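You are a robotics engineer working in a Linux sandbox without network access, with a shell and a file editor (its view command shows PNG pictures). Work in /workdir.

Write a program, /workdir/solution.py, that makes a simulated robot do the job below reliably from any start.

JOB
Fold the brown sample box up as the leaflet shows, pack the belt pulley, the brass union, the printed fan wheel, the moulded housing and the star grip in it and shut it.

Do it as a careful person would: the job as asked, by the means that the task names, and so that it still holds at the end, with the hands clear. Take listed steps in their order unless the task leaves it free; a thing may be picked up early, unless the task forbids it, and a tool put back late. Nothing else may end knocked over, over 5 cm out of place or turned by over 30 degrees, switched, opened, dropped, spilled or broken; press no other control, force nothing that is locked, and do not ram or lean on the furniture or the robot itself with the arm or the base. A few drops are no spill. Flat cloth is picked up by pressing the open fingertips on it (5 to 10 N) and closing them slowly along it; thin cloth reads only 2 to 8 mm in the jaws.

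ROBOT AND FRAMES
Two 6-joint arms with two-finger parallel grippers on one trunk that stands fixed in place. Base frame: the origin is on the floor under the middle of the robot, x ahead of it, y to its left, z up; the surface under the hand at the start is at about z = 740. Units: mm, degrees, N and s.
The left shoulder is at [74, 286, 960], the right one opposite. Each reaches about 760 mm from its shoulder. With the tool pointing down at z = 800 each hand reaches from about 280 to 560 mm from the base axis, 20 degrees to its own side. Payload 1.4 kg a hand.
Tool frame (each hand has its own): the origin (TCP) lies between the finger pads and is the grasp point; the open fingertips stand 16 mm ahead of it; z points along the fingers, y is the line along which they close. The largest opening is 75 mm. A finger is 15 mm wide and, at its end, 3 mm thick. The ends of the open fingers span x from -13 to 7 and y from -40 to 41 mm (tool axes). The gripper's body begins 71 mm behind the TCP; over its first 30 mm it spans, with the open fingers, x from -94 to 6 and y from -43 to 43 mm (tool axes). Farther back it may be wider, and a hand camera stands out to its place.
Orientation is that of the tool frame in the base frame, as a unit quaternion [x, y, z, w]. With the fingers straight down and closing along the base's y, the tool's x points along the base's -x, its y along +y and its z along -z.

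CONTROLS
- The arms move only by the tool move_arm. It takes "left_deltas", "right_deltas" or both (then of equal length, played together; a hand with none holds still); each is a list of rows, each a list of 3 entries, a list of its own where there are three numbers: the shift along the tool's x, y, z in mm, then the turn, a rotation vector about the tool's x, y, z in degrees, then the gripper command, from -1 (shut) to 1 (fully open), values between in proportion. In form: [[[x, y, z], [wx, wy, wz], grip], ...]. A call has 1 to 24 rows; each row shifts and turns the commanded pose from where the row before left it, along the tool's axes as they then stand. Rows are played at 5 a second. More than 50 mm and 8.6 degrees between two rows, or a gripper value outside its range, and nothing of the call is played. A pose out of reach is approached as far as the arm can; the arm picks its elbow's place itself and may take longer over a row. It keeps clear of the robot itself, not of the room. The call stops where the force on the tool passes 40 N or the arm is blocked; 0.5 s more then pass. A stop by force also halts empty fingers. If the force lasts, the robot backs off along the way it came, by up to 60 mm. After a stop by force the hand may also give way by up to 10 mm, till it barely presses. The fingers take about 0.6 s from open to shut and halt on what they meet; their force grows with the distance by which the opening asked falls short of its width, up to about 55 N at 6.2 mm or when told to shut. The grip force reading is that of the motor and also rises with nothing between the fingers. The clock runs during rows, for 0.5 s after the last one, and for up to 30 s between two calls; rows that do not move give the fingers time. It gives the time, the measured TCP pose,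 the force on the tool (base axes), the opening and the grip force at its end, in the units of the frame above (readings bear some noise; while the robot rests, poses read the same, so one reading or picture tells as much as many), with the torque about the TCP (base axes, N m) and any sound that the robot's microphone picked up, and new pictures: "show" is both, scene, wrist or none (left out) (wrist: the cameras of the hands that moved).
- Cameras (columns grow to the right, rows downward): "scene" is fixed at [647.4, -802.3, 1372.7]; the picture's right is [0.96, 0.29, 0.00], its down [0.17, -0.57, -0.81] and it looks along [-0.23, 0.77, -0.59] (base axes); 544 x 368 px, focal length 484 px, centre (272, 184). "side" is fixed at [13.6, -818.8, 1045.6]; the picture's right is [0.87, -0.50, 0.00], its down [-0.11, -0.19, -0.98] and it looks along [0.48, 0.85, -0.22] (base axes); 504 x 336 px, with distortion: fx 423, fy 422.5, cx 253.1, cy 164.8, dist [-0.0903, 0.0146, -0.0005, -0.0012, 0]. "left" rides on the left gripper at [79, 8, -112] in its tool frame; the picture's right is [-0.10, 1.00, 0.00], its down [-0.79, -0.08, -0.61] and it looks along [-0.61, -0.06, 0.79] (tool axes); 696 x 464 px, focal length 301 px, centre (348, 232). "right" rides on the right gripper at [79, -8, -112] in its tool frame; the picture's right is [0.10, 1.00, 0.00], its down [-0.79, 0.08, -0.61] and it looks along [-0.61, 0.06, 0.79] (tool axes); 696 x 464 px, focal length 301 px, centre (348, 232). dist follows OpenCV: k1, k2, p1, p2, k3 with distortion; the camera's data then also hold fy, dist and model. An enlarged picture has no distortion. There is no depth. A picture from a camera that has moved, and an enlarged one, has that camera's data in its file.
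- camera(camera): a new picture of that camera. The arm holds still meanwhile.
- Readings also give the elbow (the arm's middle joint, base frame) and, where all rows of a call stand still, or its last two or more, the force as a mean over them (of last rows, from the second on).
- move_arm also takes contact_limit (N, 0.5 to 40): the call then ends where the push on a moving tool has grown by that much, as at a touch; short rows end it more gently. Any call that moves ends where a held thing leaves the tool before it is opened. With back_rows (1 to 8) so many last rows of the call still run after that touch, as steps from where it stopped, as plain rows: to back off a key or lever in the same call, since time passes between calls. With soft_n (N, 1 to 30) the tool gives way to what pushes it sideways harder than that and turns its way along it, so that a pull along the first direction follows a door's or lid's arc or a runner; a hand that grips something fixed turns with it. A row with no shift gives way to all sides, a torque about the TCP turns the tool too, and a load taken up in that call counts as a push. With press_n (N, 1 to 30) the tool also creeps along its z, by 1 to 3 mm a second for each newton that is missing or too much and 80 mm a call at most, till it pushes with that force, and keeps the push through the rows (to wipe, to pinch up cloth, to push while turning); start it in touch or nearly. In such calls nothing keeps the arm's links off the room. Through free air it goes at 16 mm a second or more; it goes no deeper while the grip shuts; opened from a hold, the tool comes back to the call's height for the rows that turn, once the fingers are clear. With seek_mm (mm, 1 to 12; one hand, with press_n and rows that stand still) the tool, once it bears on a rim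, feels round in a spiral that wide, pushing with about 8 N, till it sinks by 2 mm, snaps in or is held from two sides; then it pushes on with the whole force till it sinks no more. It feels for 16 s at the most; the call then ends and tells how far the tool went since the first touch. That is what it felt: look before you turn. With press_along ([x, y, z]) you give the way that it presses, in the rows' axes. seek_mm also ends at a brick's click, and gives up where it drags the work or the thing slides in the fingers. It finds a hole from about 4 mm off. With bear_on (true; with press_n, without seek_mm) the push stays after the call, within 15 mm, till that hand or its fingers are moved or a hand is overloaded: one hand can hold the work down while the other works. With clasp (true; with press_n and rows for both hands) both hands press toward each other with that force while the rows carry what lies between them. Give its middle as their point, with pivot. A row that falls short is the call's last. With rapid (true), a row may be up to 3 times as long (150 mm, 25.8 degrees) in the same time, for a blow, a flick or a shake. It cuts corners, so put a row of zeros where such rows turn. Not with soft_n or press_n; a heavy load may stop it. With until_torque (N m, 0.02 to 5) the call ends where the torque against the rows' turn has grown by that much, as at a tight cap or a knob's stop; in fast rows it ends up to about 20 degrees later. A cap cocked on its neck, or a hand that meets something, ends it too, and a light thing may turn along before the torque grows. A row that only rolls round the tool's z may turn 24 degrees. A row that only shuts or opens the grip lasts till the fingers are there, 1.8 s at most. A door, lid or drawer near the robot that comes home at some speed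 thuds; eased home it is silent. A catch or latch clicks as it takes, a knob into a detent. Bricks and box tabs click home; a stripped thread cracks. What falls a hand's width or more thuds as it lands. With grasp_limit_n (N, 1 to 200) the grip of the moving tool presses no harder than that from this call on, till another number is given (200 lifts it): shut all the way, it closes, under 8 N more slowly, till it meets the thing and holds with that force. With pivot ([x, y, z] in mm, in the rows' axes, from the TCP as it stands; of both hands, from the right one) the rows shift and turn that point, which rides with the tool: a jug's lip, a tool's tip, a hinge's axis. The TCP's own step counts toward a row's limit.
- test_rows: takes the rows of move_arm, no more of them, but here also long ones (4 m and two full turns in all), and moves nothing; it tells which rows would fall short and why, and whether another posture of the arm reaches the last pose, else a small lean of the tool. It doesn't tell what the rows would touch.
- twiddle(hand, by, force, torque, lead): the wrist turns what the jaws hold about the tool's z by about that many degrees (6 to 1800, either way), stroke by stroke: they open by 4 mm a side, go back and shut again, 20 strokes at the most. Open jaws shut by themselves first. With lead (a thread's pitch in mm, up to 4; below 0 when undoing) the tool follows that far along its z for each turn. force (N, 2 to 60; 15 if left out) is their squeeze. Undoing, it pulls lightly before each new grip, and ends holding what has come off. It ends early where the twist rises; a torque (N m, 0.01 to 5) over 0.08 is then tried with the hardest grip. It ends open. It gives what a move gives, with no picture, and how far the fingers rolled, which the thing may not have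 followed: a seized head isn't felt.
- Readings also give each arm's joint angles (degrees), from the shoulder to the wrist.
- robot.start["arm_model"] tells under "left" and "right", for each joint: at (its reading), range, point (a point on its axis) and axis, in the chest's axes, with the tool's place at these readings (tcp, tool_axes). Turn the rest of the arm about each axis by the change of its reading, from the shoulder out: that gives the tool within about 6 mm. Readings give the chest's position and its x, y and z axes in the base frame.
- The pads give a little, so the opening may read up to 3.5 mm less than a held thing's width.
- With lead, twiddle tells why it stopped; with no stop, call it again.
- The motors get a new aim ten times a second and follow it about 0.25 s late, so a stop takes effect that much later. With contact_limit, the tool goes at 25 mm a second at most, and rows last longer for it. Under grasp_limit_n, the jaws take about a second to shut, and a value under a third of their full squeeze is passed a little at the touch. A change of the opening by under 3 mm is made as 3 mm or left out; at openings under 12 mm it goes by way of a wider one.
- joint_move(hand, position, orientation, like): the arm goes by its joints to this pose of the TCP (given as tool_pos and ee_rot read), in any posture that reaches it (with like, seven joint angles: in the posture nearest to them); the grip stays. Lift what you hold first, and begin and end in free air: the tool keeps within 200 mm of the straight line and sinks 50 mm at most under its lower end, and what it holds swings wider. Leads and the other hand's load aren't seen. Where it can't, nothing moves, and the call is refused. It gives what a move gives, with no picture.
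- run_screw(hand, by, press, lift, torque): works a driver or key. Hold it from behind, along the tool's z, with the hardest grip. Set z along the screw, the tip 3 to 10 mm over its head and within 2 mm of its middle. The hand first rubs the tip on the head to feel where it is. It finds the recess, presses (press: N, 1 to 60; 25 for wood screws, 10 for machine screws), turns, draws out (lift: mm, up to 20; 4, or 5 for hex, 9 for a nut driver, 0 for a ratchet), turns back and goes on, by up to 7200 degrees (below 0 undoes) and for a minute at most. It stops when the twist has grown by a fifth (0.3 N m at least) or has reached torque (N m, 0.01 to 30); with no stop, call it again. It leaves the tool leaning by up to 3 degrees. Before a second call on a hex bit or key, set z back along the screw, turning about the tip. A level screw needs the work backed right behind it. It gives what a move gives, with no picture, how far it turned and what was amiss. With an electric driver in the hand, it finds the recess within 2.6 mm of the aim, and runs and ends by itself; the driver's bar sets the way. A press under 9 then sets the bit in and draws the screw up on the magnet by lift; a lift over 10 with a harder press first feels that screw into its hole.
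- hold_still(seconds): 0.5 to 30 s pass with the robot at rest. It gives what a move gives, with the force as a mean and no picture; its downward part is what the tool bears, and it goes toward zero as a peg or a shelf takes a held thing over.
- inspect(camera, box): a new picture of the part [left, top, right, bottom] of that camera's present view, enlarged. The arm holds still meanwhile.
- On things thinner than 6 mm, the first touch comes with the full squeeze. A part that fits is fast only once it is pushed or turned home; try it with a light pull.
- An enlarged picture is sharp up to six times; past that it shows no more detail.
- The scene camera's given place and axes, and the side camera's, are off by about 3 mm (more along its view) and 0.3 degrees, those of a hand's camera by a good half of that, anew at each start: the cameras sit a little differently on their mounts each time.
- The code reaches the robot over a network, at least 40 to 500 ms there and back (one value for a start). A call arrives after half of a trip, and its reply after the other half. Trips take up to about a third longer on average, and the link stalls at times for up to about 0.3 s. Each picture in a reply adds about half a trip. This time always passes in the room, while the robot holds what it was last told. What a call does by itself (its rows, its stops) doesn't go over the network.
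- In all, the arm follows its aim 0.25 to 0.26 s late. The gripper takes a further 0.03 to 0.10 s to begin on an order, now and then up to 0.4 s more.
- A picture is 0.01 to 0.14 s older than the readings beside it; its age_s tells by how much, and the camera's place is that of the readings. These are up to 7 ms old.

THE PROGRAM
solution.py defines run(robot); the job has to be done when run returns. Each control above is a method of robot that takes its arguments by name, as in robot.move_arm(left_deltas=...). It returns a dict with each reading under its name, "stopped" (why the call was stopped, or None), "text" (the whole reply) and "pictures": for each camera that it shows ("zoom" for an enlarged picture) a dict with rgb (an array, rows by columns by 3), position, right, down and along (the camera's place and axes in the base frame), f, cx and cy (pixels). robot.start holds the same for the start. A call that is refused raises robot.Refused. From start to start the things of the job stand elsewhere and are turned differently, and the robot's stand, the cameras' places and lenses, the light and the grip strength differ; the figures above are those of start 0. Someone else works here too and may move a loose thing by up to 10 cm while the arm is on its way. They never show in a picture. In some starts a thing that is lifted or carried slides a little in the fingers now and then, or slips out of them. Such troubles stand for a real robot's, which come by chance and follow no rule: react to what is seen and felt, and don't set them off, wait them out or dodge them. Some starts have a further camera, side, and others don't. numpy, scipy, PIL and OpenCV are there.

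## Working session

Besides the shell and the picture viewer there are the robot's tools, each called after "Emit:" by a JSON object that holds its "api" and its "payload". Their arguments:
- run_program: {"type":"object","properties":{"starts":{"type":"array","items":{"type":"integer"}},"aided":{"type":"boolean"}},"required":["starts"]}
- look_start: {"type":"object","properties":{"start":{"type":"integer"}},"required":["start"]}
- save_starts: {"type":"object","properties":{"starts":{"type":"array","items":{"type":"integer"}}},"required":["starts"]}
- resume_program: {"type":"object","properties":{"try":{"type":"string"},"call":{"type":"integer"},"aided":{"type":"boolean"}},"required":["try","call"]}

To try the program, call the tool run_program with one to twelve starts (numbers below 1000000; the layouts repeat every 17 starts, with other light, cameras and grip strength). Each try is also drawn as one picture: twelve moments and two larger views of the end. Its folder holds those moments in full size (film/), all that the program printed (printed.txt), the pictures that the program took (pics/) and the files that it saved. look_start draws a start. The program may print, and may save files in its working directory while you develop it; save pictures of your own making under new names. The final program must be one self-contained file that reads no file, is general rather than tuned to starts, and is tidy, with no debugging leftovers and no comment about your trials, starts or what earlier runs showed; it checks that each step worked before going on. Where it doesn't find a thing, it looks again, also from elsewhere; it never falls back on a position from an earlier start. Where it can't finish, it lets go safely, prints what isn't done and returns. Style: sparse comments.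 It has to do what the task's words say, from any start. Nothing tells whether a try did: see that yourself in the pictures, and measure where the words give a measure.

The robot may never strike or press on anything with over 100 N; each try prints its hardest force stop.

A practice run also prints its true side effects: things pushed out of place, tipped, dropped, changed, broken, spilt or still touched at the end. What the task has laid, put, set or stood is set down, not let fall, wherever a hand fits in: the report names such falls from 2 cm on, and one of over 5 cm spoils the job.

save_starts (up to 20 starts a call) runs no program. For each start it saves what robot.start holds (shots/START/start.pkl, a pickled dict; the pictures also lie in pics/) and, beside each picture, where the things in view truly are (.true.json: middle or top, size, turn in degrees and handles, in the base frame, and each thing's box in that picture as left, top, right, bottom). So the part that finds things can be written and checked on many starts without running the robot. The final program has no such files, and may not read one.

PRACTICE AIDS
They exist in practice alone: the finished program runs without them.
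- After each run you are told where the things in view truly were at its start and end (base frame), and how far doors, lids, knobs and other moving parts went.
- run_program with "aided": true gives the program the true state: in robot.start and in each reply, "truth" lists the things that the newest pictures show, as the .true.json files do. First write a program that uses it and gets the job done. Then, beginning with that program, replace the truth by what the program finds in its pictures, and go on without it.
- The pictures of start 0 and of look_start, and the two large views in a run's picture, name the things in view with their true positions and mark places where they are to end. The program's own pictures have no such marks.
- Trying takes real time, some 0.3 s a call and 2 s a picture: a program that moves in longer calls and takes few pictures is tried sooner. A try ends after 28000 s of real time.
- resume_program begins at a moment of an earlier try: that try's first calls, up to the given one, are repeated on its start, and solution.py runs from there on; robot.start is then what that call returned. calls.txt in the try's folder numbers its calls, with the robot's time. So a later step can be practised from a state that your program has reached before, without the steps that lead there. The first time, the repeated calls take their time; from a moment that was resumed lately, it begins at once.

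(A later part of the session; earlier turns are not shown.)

```bash
cd /workdir && wc -l src/*.py && cat src/f_job.py | sed -n 1,330p
```

```text
  194 src/a_geom.py
   72 src/b_model.py
  335 src/c_see.py
  149 src/d_move.py
  993 src/f_job.py
 1743 total


# ---------------------------------------------------------------- the job

def touching(R, F, r, s, length, half=200, apart=0, y=0):
    """The pose, and the tool point, at which the finger at y touches the outside of the flap F with its tip at (r, s)."""
    points = finger_points(2 * abs(y))
    points = points[points[:, 1] * y >= 0]
    M = pose(R, at(F, [r, s, 0]) - R @ (TIP + Y * y))
    P = at(inv(F) @ M, points)
    i = np.argmax(np.where((P[:, 0] < length) & (abs(P[:, 1]) < half), P[:, 2], -np.inf))
    return pose(None, -F[:3, 2] * (P[i, 2] + HALF_CARD + apart)) @ M, points[i]


def facing(z, x):
    return hand((0, 0, 0), z, x)[:3, :3]


def inward(k, dip):
    """Fingers pointing from that hand's side toward the middle, the camera toward the robot."""
    return facing(lean(-90 * SIGN[k], dip), -X)


def tip_at(R, p, width=0, push=(0, 0, 0), pt=TIP, **more):
    return Way(pose(R, p - R @ pt), width, push, pt, **more)


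def spoke(k, angle):
    return A([0, SIGN[k] * cos(angle), sin(angle)])


def wing_grip(k, angle, width=0, r=18, lift=0, **more):
    """A grip on a wing of the lid, as if the lid lay flat."""
    p = A([188, 86 * SIGN[k], HALF_CARD]) + r * spoke(k, angle) + lift * spoke(k, angle + 90)
    return tip_at(facing(X * sin(10) - spoke(k, angle) * cos(10), -X), p, width, **more)


def wing_push(k, angle, force, dip=72, width=22, r=29, **more):
    """The outer finger pushing on a wing of the lid, as if the lid lay flat."""
    p = at(wing_grip(k, angle, 0, r, -HALF_CARD).M, TIP)
    pad = A([0, width / 2 * SIGN[k], 16])
    return tip_at(wing_grip(k, dip).M[:3, :3], p, width, spoke(k, angle + 90) * force, pad, **more)


def legs(*steps):
    return {k: [step[k] for step in steps] for k in steps[0]}


# u: where along the box to look at the result; least: the angles that the creases must keep
Step = namedtuple('Step', 'name action u least', defaults=(None, {}))
SPOTS = [(-23, 45), (-23, -48), (-11, -1), (33, 26), (33, -26)]


class Job:
    def __init__(self, robot):
        self.robot = robot
        self.world = World(TABLE)
        self.hands = Hands(robot, self.world)
        self.home = pose(None, (402, 0, TABLE))
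        self.views, self.votes, self.holder, self.ledge = {}, {}, None, 86.5
        self.spots, self.missed, self.slips = list(SPOTS), [], 0

    def go(self, plan, frame=None, **options):
        B = self.world.box() if frame is None else frame
        plan = {k: [w.seen_from(B) for w in (ways if isinstance(ways, list) else [ways])] for k, ways in plan.items()}
        audit(self, plan)  #D
        if not self.hands.move(plan, **options):
            raise (Slipped if 'left the tool' in self.hands.reply['stopped'] else Failed)('the arm was stopped')
        if options.get('look'):
            for k in plan:
                self.look(k)

    def track(self, *steps):
        """Goes step by step, making up for what the soft arms have given way. Gives the lead that this took."""
        lead = dict.fromkeys(steps[0], np.zeros(3))
        for step in steps:
            self.go({k: way.shifted(np.clip(lead[k], -20, 20)) for k, way in step.items()}, rest=1)
            for k, way in step.items():
                lag = at(way.M, way.pt) - at(self.here(k).M, way.pt)
                if TRACE: rep(self, f'track {I(lag)}', k, way.pt, names=TRACE, zoom=([180, 0, 30], 220))  #D
                lead[k] = lead[k] + lag * [.8, .8, 0]
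        return lead

    def travel(self, plan, ceiling=75, frame=None, carrying=False, **options):
        """Takes the hands over the box, and round each other, to these ways."""
        B = self.world.box() if frame is None else frame
        starts = {k: self.hands.where(k) for k in SIGN}
        ends = {k: plan[k].seen_from(B) if k in plan else Way(starts[k]) for k in SIGN}
        rim = self.world.rim()

        def between(k, t, out):
            q = ik(k, starts[k])[0] * (1 - t) + ik(k, ends[k].M)[0] * t
            p = at(starts[k], TIP) * (1 - t) + at(ends[k].M, TIP) * t
            if k in plan:
                p[1] += SIGN[k] * out * sin(180 * t)
                below = rim[np.linalg.norm(rim[:, :2] - p[:2], axis=1) < (58 if carrying else 50), 2]
                p[2] = max(p[2], TABLE + ceiling, below.max(initial=0) + 18)
            way = tip_at(fk(k, q)[:3, :3], p, ends[k].width if t else None, speed=40)
            home = unit([60 - p[0], 300 * SIGN[k] - p[1], 0])
            return way.shifted(home * max(0, 6 - 1.1 * ik(k, way.M)[1]))
        for out in range(0, 151, 30):
            gaps = [gap(*(between(k, t, out).M for k in SIGN)) for t in np.linspace(0, 1, 13)]
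            if min(gaps[1:-1]) > min(35, gaps[0], gaps[-1]) - 1:
                break
        stages = max(5, int(max(apart(starts[k], ends[k].M) for k in plan) / 20) * carrying)
        ways = {k: [between(k, t, out) for t in np.linspace(0, 1, stages)] + [ends[k]] for k in plan}
        for k in self.hands.lost & set(plan):
            self.go({k: ways[k][0]}, np.eye(4), carrying=carrying)
            self.hands.resync(k)
        self.go(ways, np.eye(4), carrying=carrying, **options)

    def look(self, k):
        view = self.views[k] = self.hands.view(k)
        before = spy_look(self, view)  #D
        if self.hands.reply[k + '_width'] > 74:
            self.world.fit_mount(view)
        self.votes[k] = self.world.update(view)
        spy_looked(self, view, before, self.votes[k])  #D

    def sees_box(self):
        return all(map(agrees, self.votes.values()))

    def arrive(self, plan, **options):
        """Travels there and makes sure that the box is as believed."""
        for _ in range(2):
            B = self.world.box()
            self.travel(plan, look=True, **options)
            check(any(agrees(self.votes[k]) for k in plan), 'the box is not as expected')
            if apart(B, self.world.box()) < 15:
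                break

    def holds_card(self, k):
        check(1 < self.hands.reply[k + '_width'] < 14, 'the card is not between the fingers')

    def here(self, k):
        return Way(inv(self.world.box()) @ self.hands.where(k))

    def flap(self, name, angle):
        return flap_frame(name, {**self.world.angles(), name: angle})

    def survey(self, stations):
        frame = pose(None, np.clip(self.world.box()[:3, 3], [340, -70, 0], [450, 70, 2000]))
        for p, z, x in stations:
            self.go({k: Way(hand(A(p) * [1, s, 1], z * [1, s, 1], A(x) * [1, s, 1]), 75, swing=True, speed=40)
                     for k, s in SIGN.items()}, frame, look=True)

    def parts_seen(self, k, on_card=False):
        view = self.views[k]
        C = self.world.camera(view)
        box = view.silhouette(inv(C) @ self.world.box(), folded(self.world.angles()))
        parts = find_parts(view, C, self.world.box()[2, 3], box, on_card)
        print('parts', k[0], *[I(middle(p)) + ',' for p in parts])  #D
        return parts

    def find_box(self, mm, deg, *hands):
        pic = self.robot.camera(camera='scene')['pictures']['scene']
        shots = [(pic, camera_pose(pic))] + [(self.views[k].pic, self.world.camera(self.views[k])) for k in hands]
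        self.world.place(search_box(shots, self.world.angles(), self.world.box(), mm, deg))
        self.world.loosen(15, 4)

    def calibrate(self):
        self.world.place(self.home)
        self.find_box(260, 60)
        self.survey([([-60, 150, 170], lean(-20, 85), [-1, .3, 0]), ([-20, 150, 110], lean(-80, 60), [0, 1, 0]),
                     ([-20, 145, 130], lean(0, 72), [-.25, 1, 0]), ([0, 110, 90], lean(-60, 70), [-.2, -1, 0])])
        check(self.sees_box(), 'the box was not found')
        rep(self, 'calibrated')  #D

    def withdraw(self):
        """Lowers what a hand may carry, eases both hands, lets go and draws them up and away."""
        for k in SIGN:
            if self.hands.width[k] == 0 and self.hands.reply[k + '_width'] > 15:
                way = Way(self.hands.where(k), speed=6)
                self.hands.move({k: way.shifted(Z * (TABLE + 5 - at(way.M, TIP)[2]))}, rest=2)
        self.hands.limit, self.holder = 200, None
        for _ in range(3):
            ways = {k: Way(self.hands.where(k), speed=10) for k in SIGN}
            wide = {k: min(75, self.hands.reply[k + '_width'] + 14 * (self.hands.reply[k + '_width'] > 1)) for k in SIGN}
            out = {k: w.shifted(-50 * w.M[:3, 2] * (w.M[2, 3] < TABLE + 150), width=wide[k]) for k, w in ways.items()}
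            if self.hands.move({k: [w, w.but(width=wide[k]), w.but(width=wide[k]), out[k]] for k, w in ways.items()}):
                break
        self.hands.lost = set(SIGN)
        self.travel({k: self.station(k, 290, 290) for k in SIGN}, 150, np.eye(4))

    def refold(self, names, hands):
        """Seen from the hands, the tuck has much the same outline at any angle: it is checked by the grip alone."""
        for name in [n for n in names if n != 'tuck']:
            self.world.refold([self.views[k] for k in hands], *(('back', 'lid') if name == 'lid' else [name]))

    def recover(self, step):
        """After a mishap: finds the box and its creases anew, and puts it back in its place."""
        self.withdraw()
        self.world.loosen(15, 5)
        for name in step.least:
            self.world.expect(name, self.world.angle(name), 6)
        for x in (340, 290, 390):
            self.scan(*SIGN, x=x, y=230)
            if not self.sees_box():
                self.find_box(130, 40, *SIGN)
            elif x != 340:
                break
            self.refold(FLAPS, SIGN)
        rep(self, f'recovered {I(self.world.x[36:38])} {I(self.world.x[41:])}')  #D
        if step.u is not None and not self.at_home(20, 7):
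            if not self.has_tray():
                self.clear()
            self.straighten()
        self.overlook(step.u or 0)

    def has_tray(self):
        return self.world.angle('front') > 75

    def station(self, k, x, y):
        fingers = rot(Y, max(0, 290 - x)) @ lean(-90 * SIGN[k], 85)
        return Way(hand([x, y * SIGN[k], 900], fingers, -X + Y * SIGN[k] * .3), 75, swing=True, speed=40)

    def scan(self, *hands, x=290, y=290):
        """Looks down on the table beside the box."""
        self.go({k: self.station(k, x, y) for k in hands}, np.eye(4), look=True)

    def clear(self):
        """Moves the parts that lie where the hands will work farther out."""
        self.scan(*SIGN, y=230)
        for k, s in SIGN.items():
            for _ in range(8):
                parts, on_card = [], self.slips > 0 and self.world.angle('left side') < 20
                for x in (390, 290, 270):
                    self.scan(k, x=x, y=230)
                    parts += [p for p in self.parts_seen(k, on_card) if is_new(p, parts)]
                near = [p for p in parts if middle(p)[1] * s < 205 and self.can_take(k, p)]
                if not near:
                    break
                self.fetch(k, near[0], parts, self.set_aside, on_card)
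            self.scan(k)

    def obstacles(self, parts):
        return np.vstack([self.world.rim()] + [np.c_[p, np.full(len(p), TABLE + 18)] for p in parts])

    def set_aside(self, k, way, others):
        taken = self.obstacles(others)
        spots = np.mgrid[290:500:10, 230:400:10].reshape(2, -1).T * [1, SIGN[k]]
        free = spots[cdist(spots, taken[:, :2]).min(1) > 52]
        goal = min((way.shifted([*d, 0]) for d in free - at(way.M, TIP)[:2]),
                   key=lambda g: apart(g.M, way.M) - 10 * min(room(k, g.M) - 8, clearance(g.M, 55, taken) - 5, 0))
        self.travel({k: goal.shifted(Z * 24)}, 28, np.eye(4), carrying=True)
        self.set_down(k, goal.shifted(Z * -.5), np.eye(4))

    def at_home(self, mm, deg):
        D = inv(self.home) @ self.world.box()
        return np.linalg.norm(D[:2, 3]) < mm and abs(turn_of(D)[2]) < deg

    def straighten(self):
        """Slides the box to where both hands can work on it."""
        for _ in range(5):
            if self.at_home(8, 2.5):
                return
            if self.has_tray():
                self.slide(self.home)
                self.let_go()
                self.overlook()
                continue
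            B, flat = self.world.box(), all(self.world.angle(f'{k} side') < 6 for k in SIGN)
            u = np.clip(385 - B[0, 3], -150 if flat else -45, 45)
            spots = {k: A([u, s * (110 if flat and u > -105 else 58), 2.8]) for k, s in SIGN.items()}
            self.arrive({k: tip_at(B[:3, :3].T @ inward(k, 65), p + Z * 60) for k, p in spots.items()})
            B = inv(self.home) @ self.world.box()
            self.world.place(self.home)
            goal = pose(None, X * max(0, -90 - u))

            def ways(t, up=0, press=0, drag=0, **more):
                return {k: tip_at(inward(k, 65), at(blend(B, goal, t, np.zeros(3)), p) + Z * up, 0,
                                  unit(at(goal, p) - at(B, p) + 1e-6) * drag - Z * press, speed=10, **more)
                        for k, p in spots.items()}
            self.go(legs(ways(0, 20), ways(0), ways(0, 0, 6)))
            self.track(*[ways(t, 0, 6, 1.8) for t in (.4, .8, 1, 1)])
            self.go(legs(ways(1, 0, 6), ways(1), ways(1, 30)))
            self.world.place(self.home @ goal)
            self.world.loosen(12, 5)
            self.overlook()
            rep(self, f'straight {I(self.world.x[36:42])}')  #D
        check(self.at_home(15, 5), 'the box would not slide to its place')

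    def hold(self, k, u, v, push=(0, 0, -15), dip=52, R=None):
        """Ways that put a fingertip on flat card and press it to the table."""
        R, p = inward(k, dip) if R is None else R, A([u, v, 4.4])
        return [tip_at(R, p + Z * 55), tip_at(R, p, speed=10), tip_at(R, p, push=push, speed=10)]

    def let_up(self, k, rise=45):
        way = self.here(k)
        return [way.but(speed=8), way.shifted(Z * 12, speed=5), way.shifted(Z * rise)]

    def tip_by_edge(self, k):
        """Lifts the blank by the friction of one pad on its edge, till the far side wall keeps a bend."""
        o, s = OTHER[k], SIGN[k]
        R = inward(k, 83)
        pad = A([0, 35 * np.sign(R[1, 1] * s), 16])
        crease = A([30, -s * 91.3, HALF_CARD])

        def edge(angle, out=0, up=0, press=0, down=0, **more):
            T = rot(X, s * angle)
            lift = (.2 + 1.3 * min(angle / 12, 1)) * (press > 0) - down
            return tip_at(R, crease + T @ [0, s * (228.2 + out), up - HALF_CARD], 70, T @ [0, -s * press, lift], pad, **more)
        hold = self.hold(o, 30, -s * 116, (0, s, -17))
        self.arrive({o: hold[0], k: edge(0, 8, 30)})
        self.go({o: hold[1:], k: edge(0, 8, 30)})
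        for press in (7.5, 7.5, 8.5, 6, 7.5):
            self.go({k: [edge(0, 7, 6, speed=15), edge(0, 7, down=2, speed=5)]})
            self.go({k: edge(0, press=press, down=2, speed=8), o: hold[2].but(push=(0, (press - 3.5) * s, -17))}, rest=1)
            rep(self, 'in', k, pad)  #D
            self.go({k: [edge(0, press=press, speed=5)]
                     + [edge(a, press=press, speed=v) for a, v in ((2, 5), (12, 14), (24, 14), (36, 14))]})
            rep(self, 'top', k, pad, [f'{o} side', f'{o} wing'], zoom=([0, 0, 50], 330))  #D
            if at(self.here(k).M, pad)[1] * s > 76:
                break
            self.go({k: [edge(36, 25), edge(0, 14, 40)], o: hold[2]})
        else:
            raise Failed('the blank keeps slipping off the finger')
        self.go({k: [edge(22, press=4, speed=12), edge(13, press=4, down=1.3, speed=12),
                     edge(12, speed=8), edge(12, 12, speed=8)], o: hold[2]})
        self.go({o: self.let_up(o), k: edge(12, 20, 20)})
        self.world.loosen(4, 2)
        self.world.expect(f'{o} side', 12, 5)
        self.world.expect(f'{o} wing', 3, 3)
        rep(self, 'set', names=[f'{o} side', f'{o} wing'])  #D

    def sweep_side(self, k, top=150):
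        o, s, name = OTHER[k], SIGN[k], f'{k} side'

        def under(angle, gap=0, force=4, **more):
            dip = np.interp(angle, [15, 90, 150], [55, 78, 88])
```

```bash
cd /workdir && cat src/d_move.py
```

```text
# ---------------------------------------------------------------- moving

class Way:
    """A true tool pose to pass, with the push (at the tool point pt) and the twist to be exerted there."""

    def __init__(self, M, width=None, push=(0, 0, 0), pt=TIP, torque=(0, 0, 0), speed=30, swing=False):
        self.M, self.width, self.speed, self.swing = M, width, speed, swing
        self.push, self.pt, self.torque = A(push, float), A(pt, float), A(torque, float)

    def but(self, **changes):
        return Way(**{**vars(self), **changes})

    def moved(self, D, **changes):
        return self.but(M=D @ self.M, **changes)

    def shifted(self, d, **changes):
        return self.moved(pose(None, d), **changes)

    def seen_from(self, B):
        return self.moved(B, push=B[:3, :3] @ self.push, torque=B[:3, :3] @ self.torque)

    def load(self, k, q):
        joints, M = chain(k, q)
        p = at(M, self.pt)
        return A([axis @ (np.cross(p - J[:3, 3], self.push) / 1000 + self.torque) for axis, J in joints])


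class Hands:
    def __init__(self, robot, world):
        self.robot, self.world, self.reply = robot, world, robot.start
        self.sent = {k: self.reading(k) for k in SIGN}
        self.width = {k: self.reply[k + '_width'] for k in SIGN}
        self.drift = {k: np.zeros(6) for k in SIGN}
        self.aim = {k: ik(k, self.sent[k])[0] for k in SIGN}
        self.load = {k: np.zeros(6) for k in SIGN}
        self.clicks, self.limit, self.lost = 0, 200, set()

    def reading(self, k):
        return pose(Rotation.from_quat(self.reply[k + '_ee_rot']).as_matrix(), self.reply[k + '_tool_pos'])

    def joints(self, k):
        q = ik(k, self.reading(k))[0]
        return q + sag(k, q) + .08 * (q - ik(k, self.sent[k])[0]) - [.1 * self.drift[k][0], 0, 0, 0, 0, 0]

    def where(self, k):
        return self.world.tool(k, self.joints(k))

    def bearing(self, k):
        """The force that the hand exerts."""
        return -A(self.reply[k + '_ft_force'])

    def view(self, k):
        pic = self.reply['pictures'].get(k) or self.robot.camera(camera=k)['pictures'][k]
        return View(k, pic, self.reading(k), self.joints(k), self.reply[k + '_width'])

    def leg(self, k, way):
        """The way from the present aim as a function of 0..1, and the rows it needs."""
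        q0, q1, load0 = self.aim[k], self.world.joints(k, way.M), self.load[k]
        M0, M1, load1 = fk(k, q0), fk(k, q1), way.load(k, q1)

        def point(t):
            q = q0 + (q1 - q0) * t if way.swing else ik(k, blend(M0, M1, t, way.pt))[0]
            return q, load0 + (load1 - load0) * t
        marks = [fk(k, q + load / STIFF) for q, load in map(point, np.linspace(0, 1, 7))]
        steps = [inv(a) @ b for a, b in zip(marks, marks[1:])]
        need = 6 * max(max(np.linalg.norm(D[:3, 3]) / way.speed,
                           np.linalg.norm(turn_of(D)) / min(7.2, 1.5 + way.speed / 3)) for D in steps)
        return point, max(1, int(np.ceil(need)))

    def move(self, plan, rest=0, look=False, **options):
        """plan: for each hand a list of ways, played leg by leg together. False if the arm was stopped."""
        plan = {k: ways if isinstance(ways, list) else [ways] for k, ways in plan.items()}
        rows = {k: [] for k in plan}
        for i in range(max(map(len, plan.values()))):
            ways = {k: ways[min(i, len(ways) - 1)] for k, ways in plan.items()}
            legs = {k: self.leg(k, way) for k, way in ways.items()}
            n = max(need for _, need in legs.values())
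            for k, way in ways.items():
                first = self.width[k]
                change = 0 if way.width is None else way.width - first
                stages = max(1, abs(change) // 3.5)
                for j in range(n):
                    self.width[k] = first + change * np.ceil(stages * (j + 1) / n) / stages
                    q, self.load[k] = legs[k][0]((j + 1) / n)
                    self.drift[k] = np.clip(self.drift[k] + (q - self.aim[k]) / .3, -1, 1)
                    self.aim[k] = q
                    q = q + 1.08 * self.load[k] / STIFF + FRICTION * self.drift[k]
                    rows[k].append((fk(k, np.clip(q, *LIMITS)), self.width[k]))
        return self.play({k: r + r[-1:] * (3 if look else rest) for k, r in rows.items()}, look, **options)

    def squeeze(self, k, force):
        self.width[k], self.limit = 0, force
        self.send({k: [(self.sent[k], 0)] * 4})

    def commanded(self, k):
        """The commanded pose as the motors' effort gives it away."""
        q = ik(k, self.reading(k))[0]
        effort = Way(None, push=self.bearing(k), pt=np.zeros(3), torque=-A(self.reply[k + '_ft_torque']))
        return fk(k, q + effort.load(k, q) / STIFF)

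    def resync(self, k):
        """In free air: makes sure that the robot's commanded pose is the one reckoned with here."""
        M = self.sent[k]
        with suppress(self.robot.Refused):
            self.reply = self.robot.joint_move(hand=k, position=M[:3, 3].tolist(), like=list(self.reply[k + '_joint angles']),
                                               orientation=Rotation.from_matrix(M[:3, :3]).as_quat().tolist())
            self.lost.discard(k)

    def send(self, rows, **options):
        for k in rows:
            options[k + '_deltas'] = []
            for M, width in rows[k]:
                D = inv(self.sent[k]) @ M
                d = np.r_[D[:3, 3], turn_of(D)]
                d /= max(1, np.linalg.norm(d[:3]) / 49, np.linalg.norm(d[3:]) / 8.5)
                self.sent[k] = self.sent[k] @ twist(d)
                options[k + '_deltas'].append([d[:3].tolist(), d[3:].tolist(), float(np.clip(width / 37.5 - 1, -1, 1))])
        self.reply = self.robot.move_arm(grasp_limit_n=self.limit, **options)
        self.clicks += str(self.reply.get('heard')).count('click')

    def play(self, rows, look, carrying=False):
        """Plays the rows, taking up the thread again where the controller has cut in."""
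        done, total, patience = 0, max(map(len, rows.values())), 4
        while done < total:
            last = done + 24 >= total
            self.send({k: r[done:done + 24] for k, r in rows.items()}, **({'show': 'wrist'} if look and last else {}))
            stop = self.reply['stopped']
            if stop:
                self.lost = set(SIGN)
                for k in SIGN:
                    if k in rows or apart(self.commanded(k), self.reading(k)) < apart(self.commanded(k), self.sent[k]) - 15:
                        self.sent[k] = self.reading(k)
                patience -= 1
                if carrying or 'left the tool' not in stop or patience < 0:
                    for k in rows:
                        self.aim[k], self.load[k] = ik(k, self.sent[k])[0], np.zeros(6)
                    return False
                done = min(done + int(re.search(r'row (\d+)', stop)[1]) - 1, max(0, total - 3))
                continue
            done += 24
            for k in rows:
                if re.search(k + ' hand out of reach', self.reply['text']):
                    self.sent[k] = self.commanded(k)
                    self.lost.add(k)
                    if last and patience > 3:
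                        rows, done, total, patience = {k: r[-1:] * 4 for k, r in rows.items()}, 0, 4, 3
        return True
```

```bash
cd /workdir && sed -n 330,660p src/f_job.py
```

```text
            dip = np.interp(angle, [15, 90, 150], [55, 78, 88])
            F = self.flap(name, angle)
            M, pt = touching(inward(k, dip), F, np.interp(angle, [15, 60], [41, 36]), 0, 45.6, apart=gap)
            slant = max(0, dip - 4 - angle)
            push = rot(X, s * slant) @ F[:3, 2] * force / cos(slant)
            return Way(pose(None, Z * max(0, 2 - at(M, TIP)[2])) @ M, 0, push, pt, **more)
        hold = self.hold(o, 0, -s * 15, (0, s * 1.5, -16))
        self.arrive({o: hold[0], k: tip_at(inward(k, 55), [0, s * 150, 40])})
        start = self.world.angle(name)
        self.go({o: hold[1:], k: [tip_at(inward(k, 55), [0, s * 144, 10], speed=10),
                                  tip_at(inward(k, 55), [0, s * 144, 2], push=-Z, speed=6)]})
        self.go({k: under(start, force=0, speed=5).but(push=-Z)}, rest=1)
        rep(self, 'under', k, names=[name], zoom=([0, s * 130, 10], 90))  #D
        self.go({k: [under(a, speed=6) for a in np.linspace(start + 4, 60, 5)]})
        rep(self, 'a60', k, names=[name])  #D
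        self.go({k: [under(a, force=3.5, speed=8) for a in np.linspace(75, top, 7)]}, rest=2)
        rep(self, f'a{top}', k, names=[name], zoom=([0, s * 70, 10], 150))  #D
        folded_over = at(self.here(k).M, TIP)[2] > 20
        self.go({k: [under(a, force=0, speed=15) for a in (130, 110, 90, 70)] + [under(70, 5, 0).shifted(Z * 50)]})
        self.go({o: self.let_up(o)})
        self.world.loosen(3, 2)
        self.world.expect(name, 72 if folded_over else start, 4 if folded_over else 15)
        rep(self, 'rest', names=[name])  #D
        check(folded_over, 'the finger missed the wall')

    def tip_by_wall(self, k, name, hold, top=34, u=20, rake=15):
        """Lifts the box by a side wall till the flap that the other hand holds down keeps a bend."""
        o, wall = OTHER[k], f'{k} side'
        axis, point = CREASES[name]

        def grip(angle=0, width=0, out=0, force=0, **more):
            F = self.flap(wall, self.world.angle(wall))
            M = hand(at(F, [22 + out, 0, 0]) + X * u, X * sin(rake) - F[:3, 0] * cos(rake), -X)
            D = about(axis, -angle, point)
            lever = at(D @ M, TIP) - point
            lift = np.cross(lever, axis)
            return Way(D @ M, width, lift * force * 260 / (lift @ lift), **more)
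        self.arrive({o: hold[0], k: grip(0, 40, 50)})
        self.go({o: hold[1:], k: [grip(0, 40, speed=12), grip(0, 40)]})
        self.go({k: grip()}, rest=2)
        self.holds_card(k)
        self.go({k: [grip(a * top, force=1, speed=8) for a in (.35, .7, 1)]})
        rep(self, 'top', k, names=[name, wall], zoom=([0, 0, 50], 330))  #D
        self.holds_card(k)
        self.go({k: grip(.55 * top, speed=8)})
        self.go({o: self.let_up(o)})
        self.go({k: [grip(0, speed=8), grip(0), grip(0, 40), grip(0, 40), grip(0, 40, 55)]})
        self.world.loosen(4, 2)
        self.world.expect(name, .55 * (top - 12), 4)
        rep(self, 'set', names=[name, wall])  #D

    def raise_side(self, k):
        name = f'{k} side'
        if self.world.angle(name) < 15 and k == 'left':
            self.tip_by_edge('right')
        elif self.world.angle(name) < 15:
            self.tip_by_wall('left', name, self.hold(k, 20, -116))
        self.sweep_side(k)

    def turn_ear(self, k, end):
        name = f'{k} {end} ear'
        first, top, rest = (30, 114, 58) if end == 'front' else (0, 138, 73)
        first = max(first, self.world.angle(name))

        def grip(angle, width=0, out=0, **more):
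            F = self.flap(name, angle)
            up = F[:3, 1] * np.sign(F[2, 1])
            return Way(hand(at(F, [42, 0, 0]) + up * (out - 4), -up, -F[:3, 0]), width, **more)
        self.travel({k: grip(first, 60, 50)})
        self.go({k: [grip(first, 60, speed=12), grip(first)]}, rest=1)
        rep(self, f'{end} ear', k, names=[name, f'{k} side'])  #D
        self.go({k: [grip(a, speed=14) for a in np.linspace(first, top, 6)[1:]]}, rest=1)
        rep(self, 'top', k, names=[name, f'{k} side'], zoom=([0, SIGN[k] * 70, 20], 200))  #D
        self.holds_card(k)
        self.go({k: [grip(a, speed=15) for a in np.linspace(top, rest, 4)[1:]]
                 + [grip(rest, 24), grip(rest, 24), grip(rest, 24, 50)]})
        self.world.expect(name, rest, 5)
        rep(self, 'rest', names=[name, f'{k} side'])  #D

    def fold_ears(self, k):
        o, s = OTHER[k], SIGN[k]
        hold = self.hold(o, -20, -s * 25, (0, 0, -10), 60)
        self.arrive({o: hold[0], k: tip_at(inward(k, 75), [-10, s * 120, 90], 75)})
        self.go({o: hold[1:]})
        for end in ('front', 'back'):
            if self.world.angle(f'{k} {end} ear') < 50:
                self.turn_ear(k, end)
        self.go({o: self.let_up(o, 70)})

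    def roll_front(self):
        """Raises the front wall against the ears, rolls the inner wall over them and presses its tabs into the floor."""
        k, o = 'left', 'right'
        if self.world.angle('front') < 12:
            self.tip_by_wall(k, 'front', self.hold(o, -106, -22, (1, 0, -15), R=facing(lean(50, 68), -Y)), 50, 5, -14)
        R = facing(lean(-90, 81), Y)

        def rear(u, z, push=(0, 0), width=0, **more):
            """The finger on the box's side, with its tip at u, z."""
            return tip_at(R, A([u, 50, z]), width, [push[0], 0, push[1]], A([0, width / 2 * np.sign(R[0, 1]), 16]), **more)

        def edge(a, force=1.8, gap=0, **more):
            push = A([cos(8), sin(8)]) * force / sin(a + 8)
            return rear(-73.5 - gap - 98 * cos(a), 98 * sin(a) - np.interp(a, [40, 90], [12, 22]), push, **more)

        def over(b):
            n = A([cos(b), -sin(b)])
            u, z = A([-69, 46.9]) + 33 * A([sin(b), cos(b)]) - 2 * n
            return rear(u, z, 6 * n + [.8, 0], max(0, min(u + 80, b)), speed=6)

        def hook(a, force=0, clear=0, **more):
            width = np.interp(a, [40, 70], [75, 30])
            return tip_at(R, A([-69.5 - clear - 95 * cos(a), np.interp(a, [30, 70], [20, 45]), 95 * sin(a) - 9]), width,
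                          A([cos(15), 0, sin(15)]) * force / sin(a + 15),
                          A([0, -width / 2 * np.sign(R[0, 1]), 16]), **more)

        def side(angle, width=0, out=0, push=(0, 0, 0), **more):
            F = self.flap('right side', angle)
            return Way(hand(at(F, [14 + out, 0, 0]) + X * 18, -F[:3, 0], -X), width, push, **more)
        lean_out = self.world.angle('right side')
        hold = [side(lean_out, 30, 60), side(lean_out, 30, speed=12), side(lean_out), side(lean_out),
                side(lean_out, push=[-1, 0, -12])]
        self.arrive({o: hold[0], k: rear(-85, 110, width=75)})
        start = self.world.angle('front')
        self.go({o: hold[1:], k: [hook(start, 0, 7).shifted(Z * 30)]})
        rep(self, 'held', o, names=['front', 'right side', 'right front ear'])  #D
        self.holds_card(o)
        self.go({k: hook(start, 0, 7, speed=12)})
        self.go({k: [hook(start, 1.5, speed=5)] + [hook(a, 1.9, speed=8) for a in np.linspace(start + 8, 82, 6)]})
        rep(self, 'hooked', k, names=['front', 'top'])  #D
        self.go({k: [hook(60, speed=15), hook(40, speed=15), hook(40, 0, 5).shifted(Z * 25),
                     edge(40, 0, 8).shifted(Z * 25)]}, rest=1)
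        rep(self, 'let go', k, names=['front', 'top'])  #D
        self.go({k: [edge(40, 0, 8, speed=12), edge(40, 1, speed=5)] + [edge(a, speed=8) for a in np.linspace(50, 90, 5)]})
        self.go({o: side(90, push=[-1, 0, -12], speed=8)})
        names = ['front', 'top', 'inner', 'left front ear', 'left side', 'right front ear', 'right side']  #D
        rep(self, 'up', k, names=names)  #D
        for b in (30, 60, 90):
            self.go({k: [over(b - 15), over(b)]})
            rep(self, f'b{b}', k, names=names, zoom=([-60, 0, 40], 220))  #D
        for _ in range(6):
            self.go({k: [rear(-38, 38, [.5, -7], 40, speed=4), rear(-39, 28, [0, -6], 34, speed=4)]}, rest=1)
            rep(self, 'z28', k, names=names, zoom=([-60, 0, 40], 220))  #D
            if at(self.here(k).M, TIP)[2] < 36:
                break
            self.go({k: rear(-38, 45, [1, -3], 42, speed=5)}, rest=5)
            rep(self, 'eased', k, names=names)  #D
        wall = tip_at(R, A([-65.6, 50, 14]), push=-2 * Z)
        for _ in range(3):
            for force in (5, 7.5, 10):
                self.go({k: rear(-41, 14, [0, -force], 30, speed=5)}, rest=1)
                rep(self, 'z14', k, names=names, zoom=([-60, 0, 40], 220))  #D
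                if at(self.here(k).M, TIP)[2] < 18:
                    break
            self.go({k: [rear(-71 + w, 14, [0, -2], w, speed=3) for w in (20, 10)] + [wall]}, rest=3)
            rep(self, 'shut', k, names=names, zoom=([-60, 0, 40], 220))  #D
            if self.hands.reply[k + '_width'] < 11:
                break
        self.holds_card(k)
        self.go({o: [side(90), side(90, 30), side(90, 30), side(90, 30, 60)]})
        clicks, spot = self.hands.clicks, at(self.here(k).M, TIP) * [1, 0, 0] + [0, -45, 50]
        for u in (0, 3, -3):
            press = [tip_at(inward(o, 50), spot + [u, 0, up], 0, -Z * f, speed=v)
                     for up, f, v in ((14, 0, 20), (0, 0, 6), (0, 8, 6), (0, 21, 6))]
            self.go({o: press[:2]})
            self.hands.limit = 10
            self.go({o: press[2:], k: wall}, rest=3)
            rep(self, 'seat', o, names=names)  #D
            self.go({o: [press[1], press[0].but(speed=6)]})
            if self.hands.clicks > clicks:
                break
        self.hands.limit = 200
        self.go({k: [wall.but(width=36, push=np.zeros(3))] * 3})
        self.go({o: press[1:]}, rest=2)
        rep(self, 'seat', o, names=names)  #D
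        self.go({o: [press[1], press[0], press[0].shifted([0, -40, 30])],
                 k: [wall.but(width=36, push=np.zeros(3)).shifted(Z * z) for z in (0, 0, 60)]})
        rep(self, 'free', o, names=names)  #D
        for name, angle in (('front', 89.6), ('top', 85), ('inner', 94)):
            self.world.expect(name, angle, 1.5)
        for name in ('left side', 'right side', 'left front ear', 'right front ear'):
            self.world.expect(name, 89.3, .7)
        self.world.loosen(6, 4)
        check(self.hands.clicks > clicks, 'the tabs did not click home')

    def overlook(self, u=0):
        """Looks at the box with the free hands."""
        self.world.loosen(4, 2)
        self.arrive({k: tip_at(facing(lean(-90 * s, 78), [-1, .6 * s, 0]), [u + 25, 105 * s, 100], 75)
                     for k, s in SIGN.items() if k != self.holder})

    def clasp(self, k, width=0, out=0, push=(0, 0, 0), **more):
        """A grip on the double front wall, the hand leaning out to its side."""
        R = facing(lean(-90 * SIGN[k], 48), Y * SIGN[k])
        return tip_at(R, A([-65.6, 54 * SIGN[k], 28 + out]), width, push, **more)

    def take_hold(self, k):
        if self.holder != k:
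            o = OTHER[k]
            self.let_go()
            self.travel({k: self.clasp(k, 40, 42), o: tip_at(inward(o, 80), [30, 125 * SIGN[o], 95], 75)})
            self.go({k: [self.clasp(k, 40, speed=15), self.clasp(k), self.clasp(k), self.clasp(k, push=(0, 0, -10))]})
            self.holds_card(k)
            self.holder = k

    def let_go(self):
        k, self.holder = self.holder, None
        if k:
            self.go({k: [self.clasp(k), self.clasp(k, 36), self.clasp(k, 36), self.clasp(k, 36, 45)]})

    def tow(self):
        """Draws the tray away from the robot by a side wall, till there is room for a grip on the front wall."""
        B = self.world.box()
        k, shift = 'left' if B[1, 3] > 0 else 'right', X * (345 - B[0, 3])

        def grip(width, up=0, **more):
            return tip_at(rot(Y, 18) @ inward(k, 90), A([0, 91.3 * SIGN[k], 30 + up]), width, **more)
        self.travel({k: grip(36, 45)})
        self.go({k: [grip(36, speed=15), grip(0), grip(0)]}, rest=2)
        self.holds_card(k)
        self.world.place(pose(None, shift) @ B)
        self.go({k: [grip(0, speed=12), grip(0), grip(36), grip(36), grip(36, 45)]})
        self.world.loosen(10, 6)

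    def slide(self, goal):
        """Slides the tray there by its front wall, and keeps hold of it."""
        if self.world.box()[0, 3] < 305:
            self.tow()
            self.overlook()
        k = 'left' if goal[1, 3] > self.world.box()[1, 3] + 20 else 'right'
        self.take_hold(k)
        self.go({k: [self.clasp(k), self.clasp(k, speed=12).moved(inv(self.world.box()) @ goal)]}, rest=1)
        self.world.place(goal)
        self.world.loosen(5, 2)

    def squeeze_ear(self, k):
        """Folds a back ear flat against its side wall, so that it springs back to square."""
        s, name = SIGN[k], f'{k} back ear'

        def jaws(u, inner, outer=99, z=24, drag=0, **more):
            return tip_at(inward(k, 90), [u + 5, s * (inner + outer) / 2, z], outer - inner, (-drag, 0, 0), **more)
        self.travel({k: jaws(98, 55, z=65)})
        self.go({k: [jaws(98, 55, speed=15), jaws(66, 55, drag=.5, speed=8), jaws(42, 56, 96, drag=1, speed=8),
                     jaws(32, 66, 93, drag=1, speed=5), jaws(30, 82.7, 92.7, drag=.5)]}, rest=2)
        rep(self, 'ear flat', k, names=[name], zoom=([50, s * 70, 20], 160))  #D
        self.go({k: [jaws(32, 66, 95), jaws(45, 55, speed=10), jaws(76, 55, speed=10), jaws(76, 55, z=70)]})
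        self.world.expect(name, 90, 2)
        rep(self, 'ear rest', k, names=[name])  #D

    def square_ears(self):
        self.home = pose(None, (340, 0, TABLE))
        self.slide(self.home)
        for k in SIGN:
            self.take_hold(OTHER[k])
            self.overlook(20)
            self.go({OTHER[k]: self.clasp(OTHER[k], push=(0, 0, -10))})
            self.squeeze_ear(k)

    def raise_back(self):
        k, o = 'right', 'left'
        s = SIGN[k]
        self.take_hold(o)
        R = facing(lean(-55 * s, 38), lean(-145 * s, 0))

        def behind(back, lid=0, force=0, gap=0, tilt=0, **more):
            F = about(Y, -tilt, [-70, 0, 0]) @ flap_frame(
                f'{k} wing', {**self.world.angles(), 'back': back, 'lid': lid, f'{k} wing': 0})
            M, pt = touching(R, F, 14, -10 * s, 38.4, apart=gap)
            return Way(M, 0, (F[:3, 2] - .5 * s * Y) * force, pt, **more)
        under = behind(0, gap=15, tilt=20)
        self.travel({k: under.shifted([-10, 50 * s, 30])})
        self.go({o: self.clasp(o, speed=6).moved(about(Y, -20, [-70, 0, 0]))})
        self.go({k: [under.shifted([-10, 50 * s, 5], speed=12), under.but(speed=12)]})
        rep(self, 'under', k, names=['back', 'lid'], zoom=([120, 0, 40], 300))  #D
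        self.go({o: [self.clasp(o, speed=6), self.clasp(o, push=(1, 0, -10))], k: behind(38, force=1.3, speed=8)})
        self.go({k: [behind(a, 7, 1.4, speed=12) for a in (55, 70, 82, 90)] + [behind(90, 20, 2.2, speed=8)]}, rest=1)
        rep(self, 'back up', k, names=['back', 'lid', 'right back ear', 'left back ear'], zoom=([80, 0, 80], 300))  #D
        away = behind(38, 2, gap=12)
        self.go({k: [behind(75, 8, speed=15), behind(42, 2, speed=15),
                     away, away.shifted([0, 60 * s, 10]), away.shifted([-70, 65 * s, 60])]})
        self.world.expect('back', 39, 5)
        self.world.expect('lid', 2, 2)
        rep(self, 'rest', k, names=['back', 'lid', 'right wing'], zoom=([120, 0, 90], 220))  #D

    def fold_tuck(self):
        """Lifts the lid on one finger till the tuck lies in line with the jaws, then pinches and turns it."""
        k, low = 'right', self.world.angle('back')
        self.take_hold(OTHER[k])

        def grip(back, angle, width=0, r=20, lift=0, **more):
            F = flap_frame('tuck', {**self.world.angles(), 'back': back, 'tuck': angle})
            return Way(hand(at(F, [r, 0, lift]) + Y * 55 * SIGN[k],
                            -F[:3, 0] * cos(47) - Y * sin(47) * SIGN[k], -Y * SIGN[k]), width, **more)

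        def under(t):
            back, angle, width = low + (68 - low) * t, 65 - 53 * t, 68 - 44 * t
            return grip(back, angle, width, 4 + 15 * t, width / 2 - 38 * sin(angle) - 2, speed=14)
        self.travel({k: grip(low, 65, 68, 52, -15)}, ceiling=150)
        self.go({k: [grip(low, 65, 68, 4, -15, speed=12)] + [under(t) for t in (0, .33, .66, 1)]}, rest=2)
        rep(self, 'lifted', k, names=['tuck', 'back', 'lid'], zoom=([120, 0, 90], 260))  #D
        self.go({k: grip(68, 12)}, rest=2)
        rep(self, 'pinched', k, names=['tuck', 'back', 'lid'], zoom=([120, 0, 90], 260))  #D
        self.holds_card(k)
        self.go({k: [grip(b, a, speed=20) for b, a in ((60, 35), (52, 58), (45, 82), (42, 106), (42, 128))]}, rest=1)
        rep(self, 'turned', k, names=['tuck', 'back', 'lid'], zoom=([120, 0, 90], 260))  #D
        self.holds_card(k)
        self.go({k: [grip(42, 100, speed=20), grip(42, 70, speed=20), grip(42, 70, 30), grip(42, 70, 30), grip(42, 70, 30, 55)]})
        self.world.expect('tuck', 69, 4)
        self.world.expect('back', 38, 4)
        self.let_go()

    def at_wings(self, down, way, *args, **more):
        """Both hands' ways at the wings, with the lid rocked that much of the way down to the table."""
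        D = blend(folded(self.world.angles())['lid'], np.eye(4), down, CREASES['back'][1])
        return {k: way(k, *args, **more).seen_from(D) for k in SIGN}

    def flatten_wing(self, k, hold):
        """With the lid on the table: pushes a wing over till it lies on the lid."""
        s, push = SIGN[k], partial(wing_push, k)
        force, outside = 6.3 if self.world.angle(f'{k} wing') < 78 else 3, push(35, 0, 68, 50, 22, speed=8)
        names = ['left wing', 'right wing']  #D
        self.go({OTHER[k]: hold.but(push=(0, 2.5 * s, -16)), k: [push(66, 0, 68, r=22, speed=5), outside]})
        for _ in range(3):
            rep(self, 'open', k, outside.pt, names=names, zoom=([180, 0, 30], 220))  #D
            self.go({k: push(66, 1.5, r=22, speed=6)})
            lead = self.track(*[{k: push(a, force, r=r, speed=5)} for a, r in ((80, 22), (100, 22), (120, 24), (140, 27))])[k]
            rep(self, f'lead {I(lead)}', k, names=names)  #D
            if -32 < lead[1] * s < 14:
                break
            self.go({k: [push(120, 0, r=55), push(50, 0, 68, 50, 68), push(35, 0, 68, 50, 50), outside]})
        self.go({k: [push(158, 5.8, speed=5), push(174, 12, speed=5)], OTHER[k]: hold.but(push=(0, s, -12))}, rest=2)
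        rep(self, 'flat', k, names=names, zoom=([120, 0, 60], 260))  #D
```

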